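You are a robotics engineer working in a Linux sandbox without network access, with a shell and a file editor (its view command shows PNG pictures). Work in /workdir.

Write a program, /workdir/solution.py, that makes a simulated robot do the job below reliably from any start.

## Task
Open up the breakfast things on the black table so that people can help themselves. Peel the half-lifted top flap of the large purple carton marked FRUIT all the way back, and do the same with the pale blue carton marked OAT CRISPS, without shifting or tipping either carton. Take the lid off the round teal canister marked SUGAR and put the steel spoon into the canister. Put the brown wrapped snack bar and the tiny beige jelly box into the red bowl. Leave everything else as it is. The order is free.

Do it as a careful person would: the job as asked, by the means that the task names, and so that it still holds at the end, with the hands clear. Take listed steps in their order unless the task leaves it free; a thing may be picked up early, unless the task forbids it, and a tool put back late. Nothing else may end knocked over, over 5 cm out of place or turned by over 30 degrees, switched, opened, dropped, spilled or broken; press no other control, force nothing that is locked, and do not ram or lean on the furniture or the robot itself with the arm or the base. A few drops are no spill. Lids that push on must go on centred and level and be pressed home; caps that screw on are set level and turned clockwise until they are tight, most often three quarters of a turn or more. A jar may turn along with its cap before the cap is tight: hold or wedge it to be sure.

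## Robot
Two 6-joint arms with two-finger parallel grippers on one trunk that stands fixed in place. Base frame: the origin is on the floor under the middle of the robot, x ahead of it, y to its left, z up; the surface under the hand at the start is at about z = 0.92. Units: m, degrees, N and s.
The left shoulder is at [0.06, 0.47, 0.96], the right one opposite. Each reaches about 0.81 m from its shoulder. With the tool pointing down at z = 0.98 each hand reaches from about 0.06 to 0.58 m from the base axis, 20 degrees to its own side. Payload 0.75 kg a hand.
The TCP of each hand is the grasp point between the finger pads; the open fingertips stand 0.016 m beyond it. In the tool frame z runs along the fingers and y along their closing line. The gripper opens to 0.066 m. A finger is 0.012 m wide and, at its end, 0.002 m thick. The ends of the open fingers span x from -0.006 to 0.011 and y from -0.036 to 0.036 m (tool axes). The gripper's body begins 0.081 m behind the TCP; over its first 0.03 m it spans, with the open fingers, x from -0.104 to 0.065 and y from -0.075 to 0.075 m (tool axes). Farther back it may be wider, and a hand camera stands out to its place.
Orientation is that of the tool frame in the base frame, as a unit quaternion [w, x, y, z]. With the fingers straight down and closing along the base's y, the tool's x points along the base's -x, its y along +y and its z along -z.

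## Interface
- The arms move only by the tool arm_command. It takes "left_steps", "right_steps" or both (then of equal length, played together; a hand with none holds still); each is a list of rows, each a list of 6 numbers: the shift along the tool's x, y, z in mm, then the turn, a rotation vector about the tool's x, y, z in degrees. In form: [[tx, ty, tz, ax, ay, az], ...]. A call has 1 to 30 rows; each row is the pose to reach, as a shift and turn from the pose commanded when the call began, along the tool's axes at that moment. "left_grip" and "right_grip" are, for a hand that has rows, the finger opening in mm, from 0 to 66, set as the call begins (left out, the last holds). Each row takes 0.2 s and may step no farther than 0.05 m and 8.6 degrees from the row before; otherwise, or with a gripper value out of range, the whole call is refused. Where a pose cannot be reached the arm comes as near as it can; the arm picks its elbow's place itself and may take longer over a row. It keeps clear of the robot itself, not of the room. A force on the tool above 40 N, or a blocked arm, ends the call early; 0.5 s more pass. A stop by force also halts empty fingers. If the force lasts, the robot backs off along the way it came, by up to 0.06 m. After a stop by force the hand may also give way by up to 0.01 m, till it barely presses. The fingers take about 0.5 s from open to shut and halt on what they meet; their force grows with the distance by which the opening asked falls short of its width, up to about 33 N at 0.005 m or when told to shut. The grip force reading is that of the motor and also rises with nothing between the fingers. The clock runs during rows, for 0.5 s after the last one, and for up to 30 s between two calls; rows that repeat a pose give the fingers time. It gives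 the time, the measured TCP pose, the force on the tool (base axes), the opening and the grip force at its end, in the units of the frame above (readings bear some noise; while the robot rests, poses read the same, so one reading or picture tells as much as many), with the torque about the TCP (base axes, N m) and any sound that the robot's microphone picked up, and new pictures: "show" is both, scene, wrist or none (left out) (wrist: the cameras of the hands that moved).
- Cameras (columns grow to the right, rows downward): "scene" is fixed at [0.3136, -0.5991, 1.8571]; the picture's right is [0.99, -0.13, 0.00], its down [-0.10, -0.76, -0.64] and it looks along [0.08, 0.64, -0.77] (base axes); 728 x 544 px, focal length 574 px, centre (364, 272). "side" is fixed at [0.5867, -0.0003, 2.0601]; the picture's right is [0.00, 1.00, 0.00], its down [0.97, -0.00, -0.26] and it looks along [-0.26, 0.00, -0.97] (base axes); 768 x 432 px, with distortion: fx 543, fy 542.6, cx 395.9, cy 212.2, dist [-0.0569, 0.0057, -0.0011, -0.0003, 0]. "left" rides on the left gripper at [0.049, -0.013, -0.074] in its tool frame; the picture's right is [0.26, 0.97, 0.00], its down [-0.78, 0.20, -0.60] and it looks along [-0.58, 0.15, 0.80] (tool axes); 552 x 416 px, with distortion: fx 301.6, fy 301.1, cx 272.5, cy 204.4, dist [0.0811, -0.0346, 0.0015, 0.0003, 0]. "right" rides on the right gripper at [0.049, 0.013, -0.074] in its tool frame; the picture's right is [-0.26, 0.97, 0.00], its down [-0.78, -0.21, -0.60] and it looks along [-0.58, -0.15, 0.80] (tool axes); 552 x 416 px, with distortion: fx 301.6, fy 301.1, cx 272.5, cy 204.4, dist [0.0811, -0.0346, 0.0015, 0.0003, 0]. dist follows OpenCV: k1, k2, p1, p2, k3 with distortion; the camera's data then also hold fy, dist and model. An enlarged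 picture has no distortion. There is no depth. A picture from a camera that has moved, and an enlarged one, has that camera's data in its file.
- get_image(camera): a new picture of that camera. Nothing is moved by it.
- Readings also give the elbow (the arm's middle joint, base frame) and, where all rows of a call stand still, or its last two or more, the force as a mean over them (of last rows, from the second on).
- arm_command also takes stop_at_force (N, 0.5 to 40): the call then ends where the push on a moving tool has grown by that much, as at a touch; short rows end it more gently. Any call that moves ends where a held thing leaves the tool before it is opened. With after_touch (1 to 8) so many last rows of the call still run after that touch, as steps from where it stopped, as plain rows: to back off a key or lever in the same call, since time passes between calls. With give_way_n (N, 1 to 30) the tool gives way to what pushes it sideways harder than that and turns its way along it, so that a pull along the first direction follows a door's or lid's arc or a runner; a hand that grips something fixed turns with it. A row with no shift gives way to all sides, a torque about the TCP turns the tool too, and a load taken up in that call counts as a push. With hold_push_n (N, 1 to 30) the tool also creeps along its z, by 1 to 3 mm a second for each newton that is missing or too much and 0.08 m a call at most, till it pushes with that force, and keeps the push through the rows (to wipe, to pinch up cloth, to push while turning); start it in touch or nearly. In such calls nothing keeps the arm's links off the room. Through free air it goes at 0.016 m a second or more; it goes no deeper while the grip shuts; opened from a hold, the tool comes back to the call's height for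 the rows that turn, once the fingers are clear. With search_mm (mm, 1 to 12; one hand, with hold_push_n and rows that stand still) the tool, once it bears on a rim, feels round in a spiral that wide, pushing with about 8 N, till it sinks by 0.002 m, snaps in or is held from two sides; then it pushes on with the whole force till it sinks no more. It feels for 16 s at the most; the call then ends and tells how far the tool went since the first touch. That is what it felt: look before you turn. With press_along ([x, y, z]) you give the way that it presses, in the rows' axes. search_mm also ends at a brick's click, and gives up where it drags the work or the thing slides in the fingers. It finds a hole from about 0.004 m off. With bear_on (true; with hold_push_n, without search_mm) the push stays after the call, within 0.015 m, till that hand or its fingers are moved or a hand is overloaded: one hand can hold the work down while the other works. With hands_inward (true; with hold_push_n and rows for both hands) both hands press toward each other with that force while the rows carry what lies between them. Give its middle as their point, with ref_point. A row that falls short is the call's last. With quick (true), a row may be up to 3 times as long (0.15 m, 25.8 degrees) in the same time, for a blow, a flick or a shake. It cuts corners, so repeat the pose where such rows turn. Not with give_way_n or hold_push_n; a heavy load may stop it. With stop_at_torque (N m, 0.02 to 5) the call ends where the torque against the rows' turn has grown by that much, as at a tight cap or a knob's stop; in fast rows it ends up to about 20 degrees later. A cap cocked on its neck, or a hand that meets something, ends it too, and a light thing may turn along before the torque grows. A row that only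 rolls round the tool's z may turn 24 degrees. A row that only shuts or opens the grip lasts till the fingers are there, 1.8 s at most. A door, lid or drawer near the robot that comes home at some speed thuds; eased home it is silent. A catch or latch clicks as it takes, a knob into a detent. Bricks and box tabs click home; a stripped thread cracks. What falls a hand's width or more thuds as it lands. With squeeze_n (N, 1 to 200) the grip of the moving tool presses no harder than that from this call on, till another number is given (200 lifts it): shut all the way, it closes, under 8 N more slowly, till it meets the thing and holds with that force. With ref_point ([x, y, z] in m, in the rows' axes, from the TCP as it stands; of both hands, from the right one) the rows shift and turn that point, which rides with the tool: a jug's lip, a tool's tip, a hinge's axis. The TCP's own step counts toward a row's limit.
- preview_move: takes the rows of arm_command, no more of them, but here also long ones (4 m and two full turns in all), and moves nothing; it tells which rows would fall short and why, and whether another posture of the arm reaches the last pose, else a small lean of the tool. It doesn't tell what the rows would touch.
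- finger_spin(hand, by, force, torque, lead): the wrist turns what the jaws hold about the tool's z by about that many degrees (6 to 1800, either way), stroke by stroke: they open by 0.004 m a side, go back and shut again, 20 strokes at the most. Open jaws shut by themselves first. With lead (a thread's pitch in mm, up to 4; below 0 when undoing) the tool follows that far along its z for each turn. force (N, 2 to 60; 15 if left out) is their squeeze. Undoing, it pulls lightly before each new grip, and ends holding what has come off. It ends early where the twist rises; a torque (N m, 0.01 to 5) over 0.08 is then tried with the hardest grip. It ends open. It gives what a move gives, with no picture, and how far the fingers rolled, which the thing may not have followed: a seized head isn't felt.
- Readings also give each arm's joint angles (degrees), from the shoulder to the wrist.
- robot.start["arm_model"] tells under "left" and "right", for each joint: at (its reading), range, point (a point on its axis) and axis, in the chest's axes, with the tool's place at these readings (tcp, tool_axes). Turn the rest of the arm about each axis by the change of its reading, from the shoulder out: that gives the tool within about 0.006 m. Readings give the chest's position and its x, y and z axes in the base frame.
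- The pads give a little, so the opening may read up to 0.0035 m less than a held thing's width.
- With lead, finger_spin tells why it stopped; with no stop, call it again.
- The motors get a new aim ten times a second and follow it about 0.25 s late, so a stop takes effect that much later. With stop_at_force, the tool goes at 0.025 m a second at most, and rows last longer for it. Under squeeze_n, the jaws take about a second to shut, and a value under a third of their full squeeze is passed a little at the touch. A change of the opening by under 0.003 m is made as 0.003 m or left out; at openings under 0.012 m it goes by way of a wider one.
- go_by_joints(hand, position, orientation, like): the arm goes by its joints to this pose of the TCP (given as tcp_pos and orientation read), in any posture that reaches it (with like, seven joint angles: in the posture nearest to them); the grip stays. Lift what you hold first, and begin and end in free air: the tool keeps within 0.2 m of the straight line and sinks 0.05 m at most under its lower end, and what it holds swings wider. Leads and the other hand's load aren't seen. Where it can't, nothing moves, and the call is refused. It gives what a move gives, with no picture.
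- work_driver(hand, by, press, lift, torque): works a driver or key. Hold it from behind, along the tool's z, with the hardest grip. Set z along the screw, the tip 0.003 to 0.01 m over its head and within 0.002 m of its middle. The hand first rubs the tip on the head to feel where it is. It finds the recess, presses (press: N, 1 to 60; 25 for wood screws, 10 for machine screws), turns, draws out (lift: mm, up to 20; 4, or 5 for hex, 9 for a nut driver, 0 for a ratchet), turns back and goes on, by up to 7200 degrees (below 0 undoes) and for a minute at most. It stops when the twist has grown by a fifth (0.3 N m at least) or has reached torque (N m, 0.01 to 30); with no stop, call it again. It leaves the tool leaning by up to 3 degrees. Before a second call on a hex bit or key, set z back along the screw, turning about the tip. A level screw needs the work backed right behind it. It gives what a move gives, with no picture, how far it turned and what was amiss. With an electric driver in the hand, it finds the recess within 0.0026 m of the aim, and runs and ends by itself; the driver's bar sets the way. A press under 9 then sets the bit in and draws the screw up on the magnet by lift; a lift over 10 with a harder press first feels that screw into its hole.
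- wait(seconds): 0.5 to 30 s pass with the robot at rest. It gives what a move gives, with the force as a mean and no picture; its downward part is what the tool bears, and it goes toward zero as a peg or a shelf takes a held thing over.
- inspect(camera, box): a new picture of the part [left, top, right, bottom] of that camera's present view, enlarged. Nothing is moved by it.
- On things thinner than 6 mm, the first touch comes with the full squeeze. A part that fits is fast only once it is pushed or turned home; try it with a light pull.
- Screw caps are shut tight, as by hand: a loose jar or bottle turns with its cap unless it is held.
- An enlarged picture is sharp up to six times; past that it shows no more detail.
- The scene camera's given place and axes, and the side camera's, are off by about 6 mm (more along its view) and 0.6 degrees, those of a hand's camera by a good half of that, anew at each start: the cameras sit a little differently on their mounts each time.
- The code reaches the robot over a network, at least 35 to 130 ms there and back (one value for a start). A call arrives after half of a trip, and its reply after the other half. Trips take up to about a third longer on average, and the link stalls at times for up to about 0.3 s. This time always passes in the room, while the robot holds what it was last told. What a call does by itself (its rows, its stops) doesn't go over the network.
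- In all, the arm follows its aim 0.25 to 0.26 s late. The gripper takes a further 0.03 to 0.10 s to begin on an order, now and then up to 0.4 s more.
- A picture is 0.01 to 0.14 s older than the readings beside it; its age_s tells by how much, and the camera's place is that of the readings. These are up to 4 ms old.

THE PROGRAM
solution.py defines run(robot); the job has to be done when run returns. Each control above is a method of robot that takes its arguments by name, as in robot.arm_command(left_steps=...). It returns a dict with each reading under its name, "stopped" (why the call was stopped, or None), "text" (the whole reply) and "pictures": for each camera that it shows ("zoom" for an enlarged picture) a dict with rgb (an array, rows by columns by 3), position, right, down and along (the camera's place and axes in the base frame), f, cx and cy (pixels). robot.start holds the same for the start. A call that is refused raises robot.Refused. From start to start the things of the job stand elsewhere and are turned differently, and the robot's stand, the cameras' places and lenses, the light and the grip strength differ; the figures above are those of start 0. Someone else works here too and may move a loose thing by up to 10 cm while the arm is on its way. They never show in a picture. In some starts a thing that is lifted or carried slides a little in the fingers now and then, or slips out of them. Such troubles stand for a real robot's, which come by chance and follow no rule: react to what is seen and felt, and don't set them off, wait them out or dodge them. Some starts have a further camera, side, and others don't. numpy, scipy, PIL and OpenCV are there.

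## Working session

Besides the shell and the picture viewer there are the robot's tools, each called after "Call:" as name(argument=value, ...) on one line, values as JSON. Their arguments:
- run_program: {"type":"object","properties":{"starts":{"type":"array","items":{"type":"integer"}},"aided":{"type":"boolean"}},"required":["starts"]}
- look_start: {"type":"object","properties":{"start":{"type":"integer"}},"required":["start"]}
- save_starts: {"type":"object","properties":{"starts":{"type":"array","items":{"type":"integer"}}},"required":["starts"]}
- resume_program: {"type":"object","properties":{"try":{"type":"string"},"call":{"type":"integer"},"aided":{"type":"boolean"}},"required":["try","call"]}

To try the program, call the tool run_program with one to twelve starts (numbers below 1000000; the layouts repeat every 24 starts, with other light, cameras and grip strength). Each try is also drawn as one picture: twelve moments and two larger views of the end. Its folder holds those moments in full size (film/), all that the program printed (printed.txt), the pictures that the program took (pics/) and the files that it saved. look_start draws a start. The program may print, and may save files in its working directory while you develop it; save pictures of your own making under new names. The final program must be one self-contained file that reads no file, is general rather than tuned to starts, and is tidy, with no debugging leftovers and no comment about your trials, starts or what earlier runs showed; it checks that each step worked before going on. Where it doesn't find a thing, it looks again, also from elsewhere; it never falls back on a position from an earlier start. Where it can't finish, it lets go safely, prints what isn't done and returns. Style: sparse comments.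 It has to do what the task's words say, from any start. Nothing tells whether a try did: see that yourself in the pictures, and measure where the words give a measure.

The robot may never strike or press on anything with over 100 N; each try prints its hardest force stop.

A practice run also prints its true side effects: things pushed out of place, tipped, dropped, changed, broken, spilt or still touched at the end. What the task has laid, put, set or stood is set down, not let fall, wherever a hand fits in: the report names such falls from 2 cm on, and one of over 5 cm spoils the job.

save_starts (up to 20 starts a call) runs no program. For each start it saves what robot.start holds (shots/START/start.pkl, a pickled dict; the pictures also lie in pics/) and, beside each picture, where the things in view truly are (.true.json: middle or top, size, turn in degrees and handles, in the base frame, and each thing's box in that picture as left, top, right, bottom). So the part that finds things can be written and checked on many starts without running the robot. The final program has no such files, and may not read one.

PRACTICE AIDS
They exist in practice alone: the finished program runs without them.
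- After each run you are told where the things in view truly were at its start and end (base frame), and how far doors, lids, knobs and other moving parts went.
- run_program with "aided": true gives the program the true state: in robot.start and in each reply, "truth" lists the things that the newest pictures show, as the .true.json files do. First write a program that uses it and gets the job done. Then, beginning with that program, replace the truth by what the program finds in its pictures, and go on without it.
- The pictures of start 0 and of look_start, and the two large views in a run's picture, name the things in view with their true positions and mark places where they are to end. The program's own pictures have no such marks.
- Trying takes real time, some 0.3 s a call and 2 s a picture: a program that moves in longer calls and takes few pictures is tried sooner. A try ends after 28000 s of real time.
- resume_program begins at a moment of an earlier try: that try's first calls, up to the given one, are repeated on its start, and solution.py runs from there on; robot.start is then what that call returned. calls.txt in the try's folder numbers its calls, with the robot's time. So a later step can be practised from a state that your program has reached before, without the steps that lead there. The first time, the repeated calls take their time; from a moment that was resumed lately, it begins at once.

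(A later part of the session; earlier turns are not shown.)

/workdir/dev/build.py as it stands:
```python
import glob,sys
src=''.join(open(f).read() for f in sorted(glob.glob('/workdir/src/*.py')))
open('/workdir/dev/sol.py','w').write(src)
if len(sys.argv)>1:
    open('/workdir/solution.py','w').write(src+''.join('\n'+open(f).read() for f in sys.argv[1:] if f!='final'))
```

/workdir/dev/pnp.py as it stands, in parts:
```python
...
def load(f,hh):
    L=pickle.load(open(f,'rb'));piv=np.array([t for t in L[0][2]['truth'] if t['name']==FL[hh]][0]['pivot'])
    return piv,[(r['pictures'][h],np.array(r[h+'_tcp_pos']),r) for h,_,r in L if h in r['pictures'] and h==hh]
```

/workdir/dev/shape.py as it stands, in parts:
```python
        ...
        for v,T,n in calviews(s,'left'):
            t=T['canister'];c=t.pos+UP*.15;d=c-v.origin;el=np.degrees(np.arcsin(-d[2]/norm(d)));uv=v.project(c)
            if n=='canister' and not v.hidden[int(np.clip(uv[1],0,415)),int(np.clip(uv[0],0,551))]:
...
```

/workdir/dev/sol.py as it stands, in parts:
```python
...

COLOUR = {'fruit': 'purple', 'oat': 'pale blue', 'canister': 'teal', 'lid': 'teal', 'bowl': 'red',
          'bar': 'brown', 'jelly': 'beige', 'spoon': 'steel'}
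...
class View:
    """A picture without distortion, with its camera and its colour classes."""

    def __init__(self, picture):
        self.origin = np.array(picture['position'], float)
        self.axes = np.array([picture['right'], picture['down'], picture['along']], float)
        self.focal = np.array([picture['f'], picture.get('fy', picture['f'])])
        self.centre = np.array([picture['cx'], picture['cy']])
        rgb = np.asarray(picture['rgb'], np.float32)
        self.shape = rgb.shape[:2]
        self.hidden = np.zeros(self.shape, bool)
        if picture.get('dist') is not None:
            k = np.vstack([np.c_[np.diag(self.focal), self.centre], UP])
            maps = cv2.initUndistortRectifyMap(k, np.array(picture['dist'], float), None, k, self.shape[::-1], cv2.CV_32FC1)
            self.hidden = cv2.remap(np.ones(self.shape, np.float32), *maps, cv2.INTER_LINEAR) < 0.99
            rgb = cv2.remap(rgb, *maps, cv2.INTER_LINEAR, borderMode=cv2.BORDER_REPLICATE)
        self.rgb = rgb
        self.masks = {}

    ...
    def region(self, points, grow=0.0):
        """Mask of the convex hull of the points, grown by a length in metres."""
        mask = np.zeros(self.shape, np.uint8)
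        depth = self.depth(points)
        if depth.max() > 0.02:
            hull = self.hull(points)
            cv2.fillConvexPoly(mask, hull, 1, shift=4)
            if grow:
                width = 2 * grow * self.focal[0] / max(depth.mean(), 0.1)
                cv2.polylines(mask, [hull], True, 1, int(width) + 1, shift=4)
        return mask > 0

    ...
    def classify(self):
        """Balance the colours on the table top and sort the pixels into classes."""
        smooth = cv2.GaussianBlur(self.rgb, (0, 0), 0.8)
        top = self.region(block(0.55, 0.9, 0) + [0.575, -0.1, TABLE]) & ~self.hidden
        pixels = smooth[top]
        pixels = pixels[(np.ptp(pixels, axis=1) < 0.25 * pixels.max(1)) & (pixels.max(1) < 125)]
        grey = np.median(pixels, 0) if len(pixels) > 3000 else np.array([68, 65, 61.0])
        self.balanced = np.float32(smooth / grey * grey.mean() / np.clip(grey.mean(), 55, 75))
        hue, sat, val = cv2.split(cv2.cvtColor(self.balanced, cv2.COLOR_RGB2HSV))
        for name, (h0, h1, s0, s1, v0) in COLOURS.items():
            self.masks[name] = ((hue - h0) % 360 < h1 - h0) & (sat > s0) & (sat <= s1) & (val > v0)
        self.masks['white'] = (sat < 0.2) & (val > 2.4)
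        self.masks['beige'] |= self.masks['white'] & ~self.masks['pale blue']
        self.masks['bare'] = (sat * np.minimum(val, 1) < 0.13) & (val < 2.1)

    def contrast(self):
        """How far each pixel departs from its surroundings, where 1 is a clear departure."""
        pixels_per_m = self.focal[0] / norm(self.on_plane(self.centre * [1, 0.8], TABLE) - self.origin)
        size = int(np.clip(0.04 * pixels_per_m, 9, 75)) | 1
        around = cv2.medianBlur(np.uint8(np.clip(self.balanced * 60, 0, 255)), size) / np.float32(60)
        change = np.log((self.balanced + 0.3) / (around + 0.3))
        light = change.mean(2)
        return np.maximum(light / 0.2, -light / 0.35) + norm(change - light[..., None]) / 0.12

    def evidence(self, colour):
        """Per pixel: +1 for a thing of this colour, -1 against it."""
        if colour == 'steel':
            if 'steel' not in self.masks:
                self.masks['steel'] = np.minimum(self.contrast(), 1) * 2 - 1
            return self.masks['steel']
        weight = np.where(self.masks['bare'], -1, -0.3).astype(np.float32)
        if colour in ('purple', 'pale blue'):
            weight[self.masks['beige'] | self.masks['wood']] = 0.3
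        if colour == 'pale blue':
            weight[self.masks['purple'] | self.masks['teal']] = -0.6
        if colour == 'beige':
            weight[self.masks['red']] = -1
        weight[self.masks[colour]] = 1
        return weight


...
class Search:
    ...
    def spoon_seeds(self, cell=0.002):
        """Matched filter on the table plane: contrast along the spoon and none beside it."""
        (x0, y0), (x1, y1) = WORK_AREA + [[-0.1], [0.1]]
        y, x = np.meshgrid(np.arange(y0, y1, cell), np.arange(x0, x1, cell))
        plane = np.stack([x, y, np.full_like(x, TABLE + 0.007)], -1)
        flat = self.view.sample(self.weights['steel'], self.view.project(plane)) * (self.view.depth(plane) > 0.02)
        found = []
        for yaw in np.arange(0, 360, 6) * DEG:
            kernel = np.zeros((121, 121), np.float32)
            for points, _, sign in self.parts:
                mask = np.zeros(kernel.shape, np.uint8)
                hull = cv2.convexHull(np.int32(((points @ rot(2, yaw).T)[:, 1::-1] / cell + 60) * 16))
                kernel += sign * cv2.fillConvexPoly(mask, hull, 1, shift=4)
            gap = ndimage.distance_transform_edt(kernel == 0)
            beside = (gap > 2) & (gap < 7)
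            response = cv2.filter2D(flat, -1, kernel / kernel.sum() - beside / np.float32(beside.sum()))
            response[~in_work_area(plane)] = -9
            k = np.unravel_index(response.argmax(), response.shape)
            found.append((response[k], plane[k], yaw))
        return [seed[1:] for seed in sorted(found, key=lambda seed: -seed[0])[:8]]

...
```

View /workdir/view/m.png

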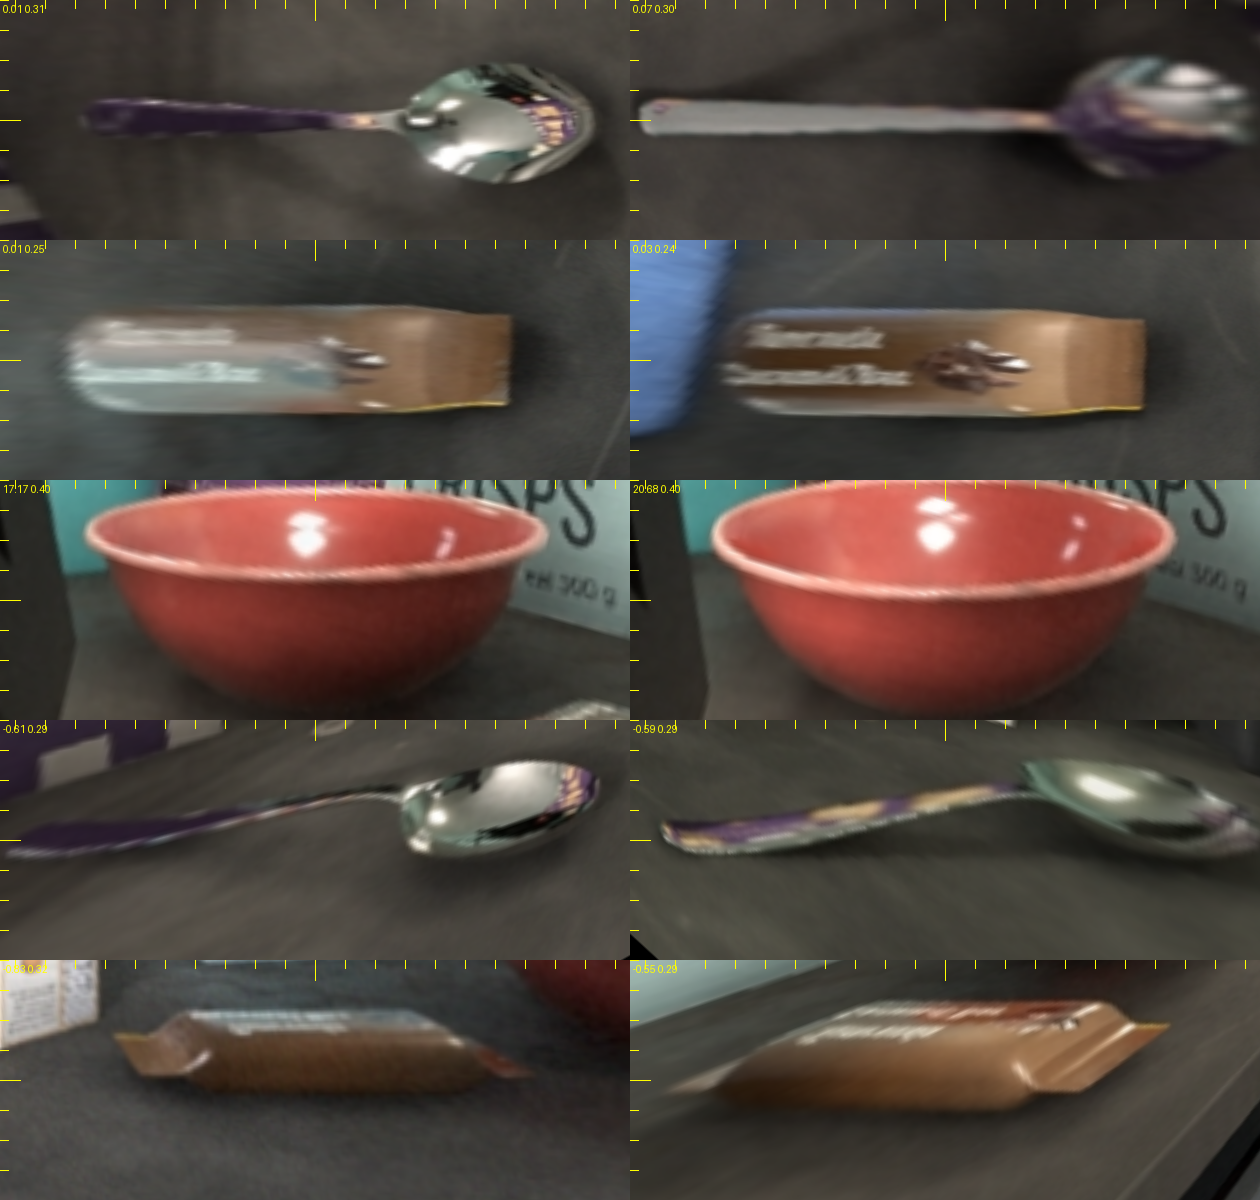

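```bash
cd /workdir && df -h . | tail -1
cat > src/a_head.py <<'EOF'
"""Open two cartons and the sugar canister, put the spoon in it, fill the red bowl."""
from copy import copy
from dataclasses import dataclass, replace
from itertools import product

import cv2
import numpy as np
from scipy import ndimage
from scipy.spatial.transform import Rotation

DEG = np.pi / 180
UP = np.array([0, 0, 1.0])
TABLE = 0.92
WORK_AREA = np.array([[0.24, -0.56], [0.78, 0.52]])


# ---------------------------------------------------------------- geometry

def rot(axis, angle):
    c, s = np.cos(angle), np.sin(angle)
    i, j = (axis + 1) % 3, (axis + 2) % 3
    m = np.eye(3)
    m[i, i], m[i, j], m[j, i], m[j, j] = c, -s, s, c
    return m


def turn(vector):
    return Rotation.from_rotvec(vector).as_matrix()


def turn_vector(matrix):
    return Rotation.from_matrix(matrix).as_rotvec()


def norm(v):
    return np.linalg.norm(v, axis=-1)


def wrap(angle, period=2 * np.pi):
    return (angle + period / 2) % period - period / 2


def lathe(profile, n=32):
    a = np.linspace(0, 2 * np.pi, n, endpoint=False)
    return np.vstack([np.c_[r * np.cos(a), r * np.sin(a), np.full(n, z)] for r, z in profile])


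def block(dx, dy, dz):
    return np.array(list(product((-dx / 2, dx / 2), (-dy / 2, dy / 2), (0, dz))))


def line_gap(points, corners):
    """Distance from each point to a line through these corners."""
    start, along = corners[:-1], np.diff(corners, axis=0)
    offset = points[:, None] - start
    share = np.clip((offset * along).sum(2) / (along ** 2).sum(1), 0, 1)
    return norm(offset - share[..., None] * along).min(1)


def in_work_area(pos, margin=0.0):
    return ((pos[..., :2] > WORK_AREA[0] - margin) & (pos[..., :2] < WORK_AREA[1] + margin)).all(-1)


def climb(score, start, steps, levels=5):
    """Pattern search for a maximum."""
    x, steps = np.array(start, float), np.diag(steps)
    best = score(x)
    for _ in range(levels):
        for _ in range(20):
            before = best
            for step in (*steps, *-steps):
                value = score(x + step)
                if value > best:
                    x, best = x + step, value
            if best == before:
                break
        steps = steps / 2
    return x, best
EOF
cat > src/b_things.py <<'EOF'


# ---------------------------------------------------------------- the things

CARTONS = ('fruit', 'oat')
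SIZES = {'fruit': (0.053, 0.235, 0.191), 'oat': (0.049, 0.186, 0.198), 'bar': (0.125, 0.034, 0.021),
         'jelly': (0.054, 0.029, 0.050), 'spoon': (0.189, 0.039, 0.018)}
FLAP_AJAR, FLAP_OPEN, FLAP_TAB = 40 * DEG, 170 * DEG, 0.014
# Round things as radius against height; the spoon as height and half width along its length.
PROFILES = {'canister': np.array([(0, 0), (0.053, 0), (0.053, 0.135)]),
            'lid': np.array([(0.0555, 0), (0.0555, 0.015), (0.048, 0.0205), (0.025, 0.025), (0, 0.0265)]),
            'bowl': np.array([(0, 0), (0.03, 0), (0.041, 0.005), (0.057, 0.02), (0.067, 0.04), (0.073, 0.047), (0.073, 0.05)])}
KNOB = np.array([(0.005, 0.032), (0.0105, 0.037), (0.0105, 0.041), (0.008, 0.044)])
LID_SEAT = 0.121
SPOON = np.array([(-0.094, 0.002, 0.0055), (-0.07, 0.003, 0.0055), (-0.026, 0.008, 0.004), (0.025, 0.016, 0.0025)])
SHAPES = {name: lathe(profile) for name, profile in PROFILES.items()}
SHAPES.update(
    knob=lathe(KNOB, 16), rim=lathe(PROFILES['canister'][-1:]),
    belly=lathe(PROFILES['bowl'][:-2]), lip=lathe(PROFILES['bowl'][-2:]),
    scoop=lathe([(1, 0.012), (0.5, 0.002)], 16) * [0.031, 0.0195, 1] + [0.0635, 0, 0],
    stem=np.array([(x, side * half, z) for x, z, half in SPOON for side in (-1, 1)]),
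    bar=np.vstack([block(0.084, 0.024, 0.021), block(0.09, 0.034, 0.011) + UP * 0.005, block(0.125, 0.03, 0) + UP * 0.0105]))
COLOUR = {'bowl': 'red', 'canister': 'teal', 'fruit': 'purple', 'oat': 'pale blue', 'lid': 'teal',
          'bar': 'brown', 'jelly': 'beige', 'spoon': 'steel'}


@dataclass
class Thing:
    """A thing with the middle of its foot at pos. A carton's flap is hinged along its +x side."""
    name: str
    pos: np.ndarray
    yaw: float = 0.0
    size: tuple = ()
    flap: float = FLAP_AJAR
    covered: bool = True
    quality: float = 0.0
    seen: float = 0.0

    def world(self, points):
        return np.asarray(points) @ rot(2, self.yaw).T + self.pos

    def local(self, points):
        return (points - self.pos) @ rot(2, self.yaw)

    def shifted(self, change):
        x, y, yaw, flap = change
        return replace(self, pos=self.pos + [x, y, 0], yaw=self.yaw + yaw, flap=self.flap + flap)

    def flap_section(self):
        """Hinge, free edge and edge of the tuck tab, as x and z."""
        width, _, height = self.size
        c, s = np.cos(self.flap), np.sin(self.flap)
        return np.cumsum([(width / 2, height), (-width * c, width * s), (-FLAP_TAB * s, -FLAP_TAB * c)], axis=0)

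    def shells(self):
        """Convex pieces that together give the thing's outline."""
        if self.name in CARTONS:
            flap = [(x, side * self.size[1] / 2, z) for x, z in self.flap_section() for side in (-1, 1)]
            return [block(*self.size), np.array(flap)]
        if self.name == 'jelly':
            return [block(*self.size)]
        if self.name == 'canister' and self.covered:
            return [SHAPES['canister'], SHAPES['lid'] + UP * LID_SEAT]
        pieces = {'bowl': ('belly', 'lip'), 'spoon': ('scoop', 'stem')}
        return [SHAPES[piece] for piece in pieces.get(self.name, [self.name])]

    def details(self, eye):
        """Outlines that show inside the thing's own from this point."""
        if self.name in CARTONS and self.local(eye)[0] < -0.06:
            return [block(*self.size)[:4]]
        if self.name == 'canister':
            return [SHAPES['knob'] + UP * LID_SEAT if self.covered else SHAPES['rim']]
        return [SHAPES['knob']] * (self.name == 'lid')

    def outline(self):
        return self.world(np.vstack(self.shells()))

    def patches(self):
        """Convex patches of colour as (points, colour, weight); a weight of -1 cuts a hole."""
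        colour = COLOUR[self.name]
        if self.name == 'spoon':
            return [(self.world(shell), colour, weight) for shell, weight in zip(self.shells(), (1, 2))]
        if self.name in CARTONS and self.flap > 2 * FLAP_AJAR:
            return [(self.world(block(*self.size)), colour, 1)]
        patches = [(self.outline(), colour, 1)]
        if self.name == 'canister' and not self.covered:
            patches.append((self.world(SHAPES['rim']), colour, -1))
        if self.name == 'lid':
            patches.append((self.world(SHAPES['knob']), 'brown', 3))
        return patches

    def gap(self, points):
        """Distance from each point to the thing."""
        x, y, z = self.local(points).T
        if self.name in PROFILES:
            section = np.c_[np.hypot(x, y), z]
            gap = line_gap(section, PROFILES[self.name]) - 0.002
            if self.name == 'canister' and self.covered:
                gap = np.minimum(gap, replace(self, name='lid', pos=self.pos + UP * LID_SEAT).gap(points))
            return np.minimum(gap, norm(section - [0, 0.036]) - 0.011) if self.name == 'lid' else gap
        beyond = np.c_[abs(x), abs(y), z] - np.multiply(self.size, [0.5, 0.5, 1])
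        gap = norm(np.maximum(beyond, 0)) + np.minimum(beyond.max(1), 0)
        if self.name in CARTONS:
            gap = np.minimum(gap, np.hypot(line_gap(np.c_[x, z], self.flap_section()), np.maximum(beyond[:, 1], 0)))
        return gap
EOF
cat > src/c_view.py <<'EOF'


# ---------------------------------------------------------------- pictures

# Hue range in degrees, saturation range, and least brightness as a multiple of the table's.
COLOURS = {'purple': (245, 300, 0.17, 1, 0.4), 'pale blue': (165, 225, 0.1, 0.38, 1.1),
           'teal': (165, 200, 0.38, 1, 0.5), 'red': (-15, 11, 0.3, 1, 0.6), 'brown': (12, 42, 0.28, 1, 0.6),
           'beige': (12, 55, 0.1, 0.42, 1.5)}


class View:
    """A picture without distortion, with its camera and its colour classes."""

    def __init__(self, picture):
        self.origin = np.array(picture['position'], float)
        self.axes = np.array([picture['right'], picture['down'], picture['along']], float)
        self.focal = np.array([picture['f'], picture.get('fy', picture['f'])])
        self.centre = np.array([picture['cx'], picture['cy']])
        rgb = np.asarray(picture['rgb'], np.float32)
        self.shape = rgb.shape[:2]
        self.hidden = np.zeros(self.shape, bool)
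        if picture.get('dist') is not None:
            k = np.vstack([np.c_[np.diag(self.focal), self.centre], UP])
            maps = cv2.initUndistortRectifyMap(k, np.array(picture['dist'], float), None, k, self.shape[::-1], cv2.CV_32FC1)
            self.hidden = cv2.remap(np.ones(self.shape, np.float32), *maps, cv2.INTER_LINEAR) < 0.99
            rgb = cv2.remap(rgb, *maps, cv2.INTER_LINEAR, borderMode=cv2.BORDER_REPLICATE)
        self.rgb = cv2.GaussianBlur(rgb, (0, 0), 0.7)
        self.tone = np.sqrt(self.rgb)
        self.masks = {}

    def depth(self, points):
        return (points - self.origin) @ self.axes[2]

    def pixel_size(self, point):
        return max(norm(point - self.origin), 0.1) / self.focal[0]

    def project(self, points):
        q = (points - self.origin) @ self.axes.T
        return np.clip(q[..., :2] / np.maximum(q[..., 2:], 0.01) * self.focal + self.centre, -9000, 9000)

    def on_plane(self, pixel, z):
        ray = np.append((np.asarray(pixel) - self.centre) / self.focal, 1) @ self.axes
        return self.origin + ray * (z - self.origin[2]) / min(ray[2], -1e-3)

    def sample(self, image, pixels, outside=0):
        u, v = (np.atleast_2d(pixels[..., k]).astype(np.float32) for k in (0, 1))
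        return cv2.remap(np.asarray(image, np.float32), u, v, cv2.INTER_LINEAR, borderValue=(outside,) * 3)

    def hull(self, points):
        return cv2.convexHull(np.int32(self.project(points) * 16))[:, 0]

    def region(self, points, grow=0.0):
        """Mask of the convex hull of the points, grown by a length in metres."""
        mask = np.zeros(self.shape, np.uint8)
        if self.depth(points).max() > 0.02:
            hull = self.hull(points)
            cv2.fillConvexPoly(mask, hull, 1, shift=4)
            if grow:
                cv2.polylines(mask, [hull], True, 1, int(2 * grow / self.pixel_size(points.mean(0))) + 1, shift=4)
        return mask > 0

    def silhouette(self, thing, grow=0.0):
        return np.any([self.region(thing.world(shell), grow) for shell in thing.shells()], axis=0)

    def total(self, image, points):
        hull = self.hull(points)
        low = np.clip(hull.min(0) // 16, 0, self.shape[::-1])
        high = np.clip(hull.max(0) // 16 + 2, 0, self.shape[::-1])
        if (high <= low).any() or self.depth(points[0]) < 0.02:
            return 0.0
        mask = np.zeros((high - low)[::-1], np.uint8)
        cv2.fillConvexPoly(mask, np.int32(hull - low * 16), 1, shift=4)
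        return float((image[low[1]:high[1], low[0]:high[0]] * mask).sum())

    def hide_balls(self, centres, radii):
        mask = self.hidden.astype(np.uint8)
        for pixel, depth, radius in zip(self.project(centres), self.depth(centres), radii):
            if depth > 0.05:
                cv2.circle(mask, tuple(np.int32(pixel)), int(radius * self.focal[0] / depth), 1, -1)
        self.hidden = mask > 0

    def classify(self):
        """Balance the colours on the table top and sort the pixels into classes."""
        self.table = self.region(block(0.74, 1.1, 0) + [0.62, -0.1, TABLE])
        pixels = self.rgb[self.table & ~self.hidden]
        pixels = pixels[(np.ptp(pixels, axis=1) < 0.25 * pixels.max(1)) & (pixels.max(1) < 125)]
        grey = np.median(pixels, 0) if len(pixels) > 3000 else np.array([68, 65, 61.0])
        self.balanced = np.float32(self.rgb / grey * grey.mean() / np.clip(grey.mean(), 55, 75))
        hue, sat, val = cv2.split(cv2.cvtColor(self.balanced, cv2.COLOR_RGB2HSV))
        for name, (h0, h1, s0, s1, v0) in COLOURS.items():
            self.masks[name] = ((hue - h0) % 360 < h1 - h0) & (sat > s0) & (sat <= s1) & (val > v0)
        self.masks['beige'] |= (sat < 0.2) & (val > 2.4) & ~self.masks['pale blue']
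        self.masks['bare'] = (sat * np.minimum(val, 1) < 0.13) & (val < 2.1)

    def contrast(self):
        """How far each pixel departs from its surroundings, where 1 is a clear departure."""
        if 'contrast' not in self.masks:
            shrink = min(1, (self.origin[2] - TABLE) * 1.1 / self.focal[0] / 0.0025)
            small = cv2.resize(np.uint8(np.clip(self.balanced * 60, 0, 255)), None, fx=shrink, fy=shrink, interpolation=cv2.INTER_AREA)
            around = cv2.resize(cv2.medianBlur(small, 23), self.shape[::-1]) / np.float32(60)
            change = np.log((self.balanced + 0.3) / (around + 0.3))
            light = change.mean(2)
            self.masks['contrast'] = np.maximum(light / 0.2, -light / 0.35) + norm(change - light[..., None]) / 0.12
        return self.masks['contrast']

    def evidence(self, colour):
        """Per pixel: +1 for a thing of this colour, -1 against it."""
        if colour == 'steel':
            return np.minimum(self.contrast(), 1) * 2 - 1
        weight = np.where(self.masks['bare'], -1, -0.3).astype(np.float32)
        if colour in ('purple', 'pale blue'):
            weight[self.masks['beige'] | self.masks['brown']] = 0.3
        if colour == 'pale blue':
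            weight[self.masks['purple'] | self.masks['teal']] = -0.6
        if colour == 'beige':
            weight[self.masks['red']] = -1
        weight[self.masks[colour]] = 1
        if colour == 'pale blue':
            weight[~self.table & self.masks[colour]] = 0.2
        return weight

    def edges(self, pixels, normals, reach):
        """The offset along each normal to the clearest edge nearby, and whether there is one."""
        steps = np.arange(-reach - 0.75, reach + 0.8, 0.25)
        lines = pixels[:, None] + normals[:, None] * steps[:, None]
        tangents = normals[:, None, ::-1] * [1, -1]
        profile = sum(self.sample(self.tone, lines + k * tangents) for k in (-2, 0, 2)) / 3
        slope, steps = norm(profile[:, 6:] - profile[:, :-6]), steps[3:-3]
        k = (np.minimum(slope, 1 + slope / 4) * np.exp(-0.5 * (steps / reach) ** 2)).argmax(1)
        return steps[k], (slope.max(1) > 0.3) & (abs(steps[k]) < reach)

    def contour(self, thing, hidden):
        """Points on the thing's visible outlines, as a mix of its corners, and their normals in the picture."""
        shells = [thing.world(shell) for shell in thing.shells()]
        pieces = shells + [thing.world(detail) for detail in thing.details(self.origin)]
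        corners = np.vstack(pieces)
        mixes, normals, first = [np.zeros((0, len(corners)))], [np.zeros((0, 2))], 0
        for number, piece in enumerate(pieces):
            first += len(piece)
            if self.depth(piece).min() < 0.02:
                continue
            order = cv2.convexHull(np.float32(self.project(piece)), returnPoints=False)[:, 0] + first - len(piece)
            after = np.roll(order, -1)
            sides = self.project(corners[after]) - self.project(corners[order])
            length = np.r_[0, np.cumsum(norm(sides))]
            at = np.arange(2, length[-1], max(5, length[-1] / 200))
            k = np.searchsorted(length, at) - 1
            share = (at - length[k]) / norm(sides)[k]
            mix = np.zeros((len(at), len(corners)))
            mix[range(len(at)), order[k]], mix[range(len(at)), after[k]] = 1 - share, share
            normal = sides[k, ::-1] * [1, -1] / norm(sides)[k, None]
            covered = hidden
            if number < len(shells):
                covered = np.any([hidden] + [self.region(other) for other in shells if other is not piece], axis=0)
            if len(at):
                pixels = self.project(mix @ corners)
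                free = self.sample(covered, pixels + 3 * normal, 1)[0] + self.sample(hidden, pixels - 3 * normal, 1)[0] < 0.1
                mixes.append(mix[free])
                normals.append(normal[free])
        return np.vstack(mixes), np.vstack(normals)
EOF
cat > src/d_find.py <<'EOF'


class Search:
    """Fits the silhouette of one thing to the colours in some views, leaving out their hidden pixels."""

    def __init__(self, thing, views, hidden):
        self.thing, self.views, self.hidden = thing, views, hidden
        self.colour = COLOUR[thing.name]
        self.weights = [{colour: view.evidence(colour) * ~mask for _, colour, _ in thing.patches()}
                        for view, mask in zip(views, hidden)]
        self.turns = thing.name in ('bar', 'jelly', 'spoon')

    def at(self, x):
        return replace(self.thing, pos=np.array([x[0], x[1], self.thing.pos[2]]), yaw=x[2] if self.turns else self.thing.yaw)

    def score(self, x):
        thing = self.at(x)
        return sum(weight * view.total(weights[colour], points) * view.pixel_size(thing.pos) ** 1.5
                   for points, colour, weight in thing.patches() for view, weights in zip(self.views, self.weights))

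    def refine(self, pos, yaw, levels=4):
        n = 3 if self.turns else 2
        return climb(self.score, [pos[0], pos[1], yaw][:n], [0.008, 0.008, 0.12][:n], levels)

    def marks(self, thing):
        """For each view: how well the thing fills its silhouette without spilling over, and the share of it in sight."""
        patches = [(points, weight) for points, colour, weight in thing.patches() if colour == self.colour]
        marks = np.zeros((len(self.views), 2))
        for mark, view, weights, hidden in zip(marks, self.views, self.weights, self.hidden):
            inside, core, wider = np.zeros((3, *view.shape), bool)
            area = 0
            for points, weight in patches:
                inside = inside | view.region(points) if weight > 0 else inside & ~view.region(points)
                core |= view.region(points, 0.005)
                wider |= view.region(points, 0.014)
                area += np.sign(weight) * cv2.contourArea(view.hull(points)) / 256
            seen, rim = inside & ~hidden, wider & ~core & ~hidden
            if seen.sum() > 40 and rim.sum() > 10:
                fill = np.clip(weights[self.colour][seen] * 0.8 + 0.4, 0, 1).mean()
                spill = np.clip(weights[self.colour][rim] * 1.4 - 0.4, 0, 1).mean()
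                mark[:] = fill - spill, min(1, seen.sum() / max(area, 1))
        return marks

    def judge(self, x):
        thing = self.at(x)
        quality, share = self.marks(thing).T
        weight = share ** 2 / [view.pixel_size(thing.pos) for view in self.views]
        return replace(thing, quality=quality @ weight / max(weight.sum(), 1e-9), seen=share.max())

    def blob_seeds(self, view, weight):
        mask = cv2.morphologyEx(np.uint8(weight > 0.9), cv2.MORPH_OPEN, np.ones((2, 2)))
        _, _, stats, middles = cv2.connectedComponentsWithStats(cv2.morphologyEx(mask, cv2.MORPH_CLOSE, np.ones((5, 5))))
        height = (TABLE + self.thing.outline()[:, 2].max()) / 2
        found = []
        for k in 1 + np.argsort(-stats[1:, cv2.CC_STAT_AREA])[:30]:
            pos = view.on_plane(middles[k], height)
            if stats[k, cv2.CC_STAT_AREA] * view.pixel_size(pos) ** 2 > 2.5e-4 and in_work_area(pos, 0.05):
                found.append(pos)
        return [(pos, yaw * DEG) for pos in found[:5] for yaw in ((0, 60, 120) if self.turns else (0,))]

    def spoon_seeds(self, cell=0.002):
        """Matched filter on the table plane: contrast along the spoon and none beside it."""
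        (x0, y0), (x1, y1) = WORK_AREA + [[-0.1], [0.1]]
        y, x = np.meshgrid(np.arange(y0, y1, cell), np.arange(x0, x1, cell))
        plane = np.stack([x, y, np.full_like(x, TABLE + 0.008)], -1)
        flat = sum(view.sample(weights[self.colour], view.project(plane)) * (view.depth(plane) > 0.02)
                   for view, weights in zip(self.views, self.weights))
        found = []
        for yaw in np.arange(0, 360, 6) * DEG:
            kernel = np.zeros((121, 121), np.float32)
            for points, _, weight in replace(self.thing, pos=np.zeros(3), yaw=yaw).patches():
                hull = cv2.convexHull(np.int32((points[:, 1::-1] / cell + 60) * 16))
                kernel += weight * cv2.fillConvexPoly(np.zeros(kernel.shape, np.uint8), hull, 1, shift=4)
            gap = ndimage.distance_transform_edt(kernel == 0)
            beside = (gap > 2) & (gap < 7)
            response = cv2.filter2D(flat, -1, kernel / kernel.sum() - beside / np.float32(beside.sum()))
            response[~in_work_area(plane)] = -9
            k = np.unravel_index(response.argmax(), response.shape)
            found.append((response[k], plane[k], yaw))
        return [seed[1:] for seed in sorted(found, key=lambda seed: -seed[0])[:8]]

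    def nearby(self):
        return self.judge(self.refine(self.thing.pos, self.thing.yaw)[0])

    def anywhere(self):
        if self.thing.name == 'spoon':
            seeds = self.spoon_seeds()
        else:
            seeds = [seed for view, weights in zip(self.views, self.weights) for seed in self.blob_seeds(view, weights[self.colour])]
        seeds = sorted(seeds, key=lambda seed: -self.score([*seed[0][:2], seed[1]]))[:24]
        distinct = []
        for x, _ in sorted((self.refine(*seed, 2) for seed in seeds), key=lambda fit: -fit[1]):
            if in_work_area(x) and all(norm(x[:2] - other[:2]) > 0.03 for other in distinct):
                distinct.append(x)
        fits = [self.judge(self.refine(x, x[-1])[0]) for x in distinct[:4]]
        return max(fits, key=merit, default=replace(self.thing, quality=0, seen=0))


def merit(fit):
    return fit.quality * min(1, fit.seen / 0.7) ** 0.5
EOF
python3 dev/build.py; cat runs/007_start0/calls.txt | head -5; python3 -c "
import pickle
L=pickle.load(open('runs/006_start2/log.pkl','rb'))
print([k for k in L[-1][2].keys()]); print(L[-1][2]['text'][:600])"
```

```text
/dev/vda        252G  2.1G   80G   3% /
1 2.6 s arm_command
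2 4.6 s arm_command
3 8.2 s arm_command
4 12.4 s arm_command
5 14.0 s arm_command
['stopped', 'text', '1.87 times; it has an f, cx and cy of its own', 'pictures']
1.87 times; it has an f, cx and cy of its own
```

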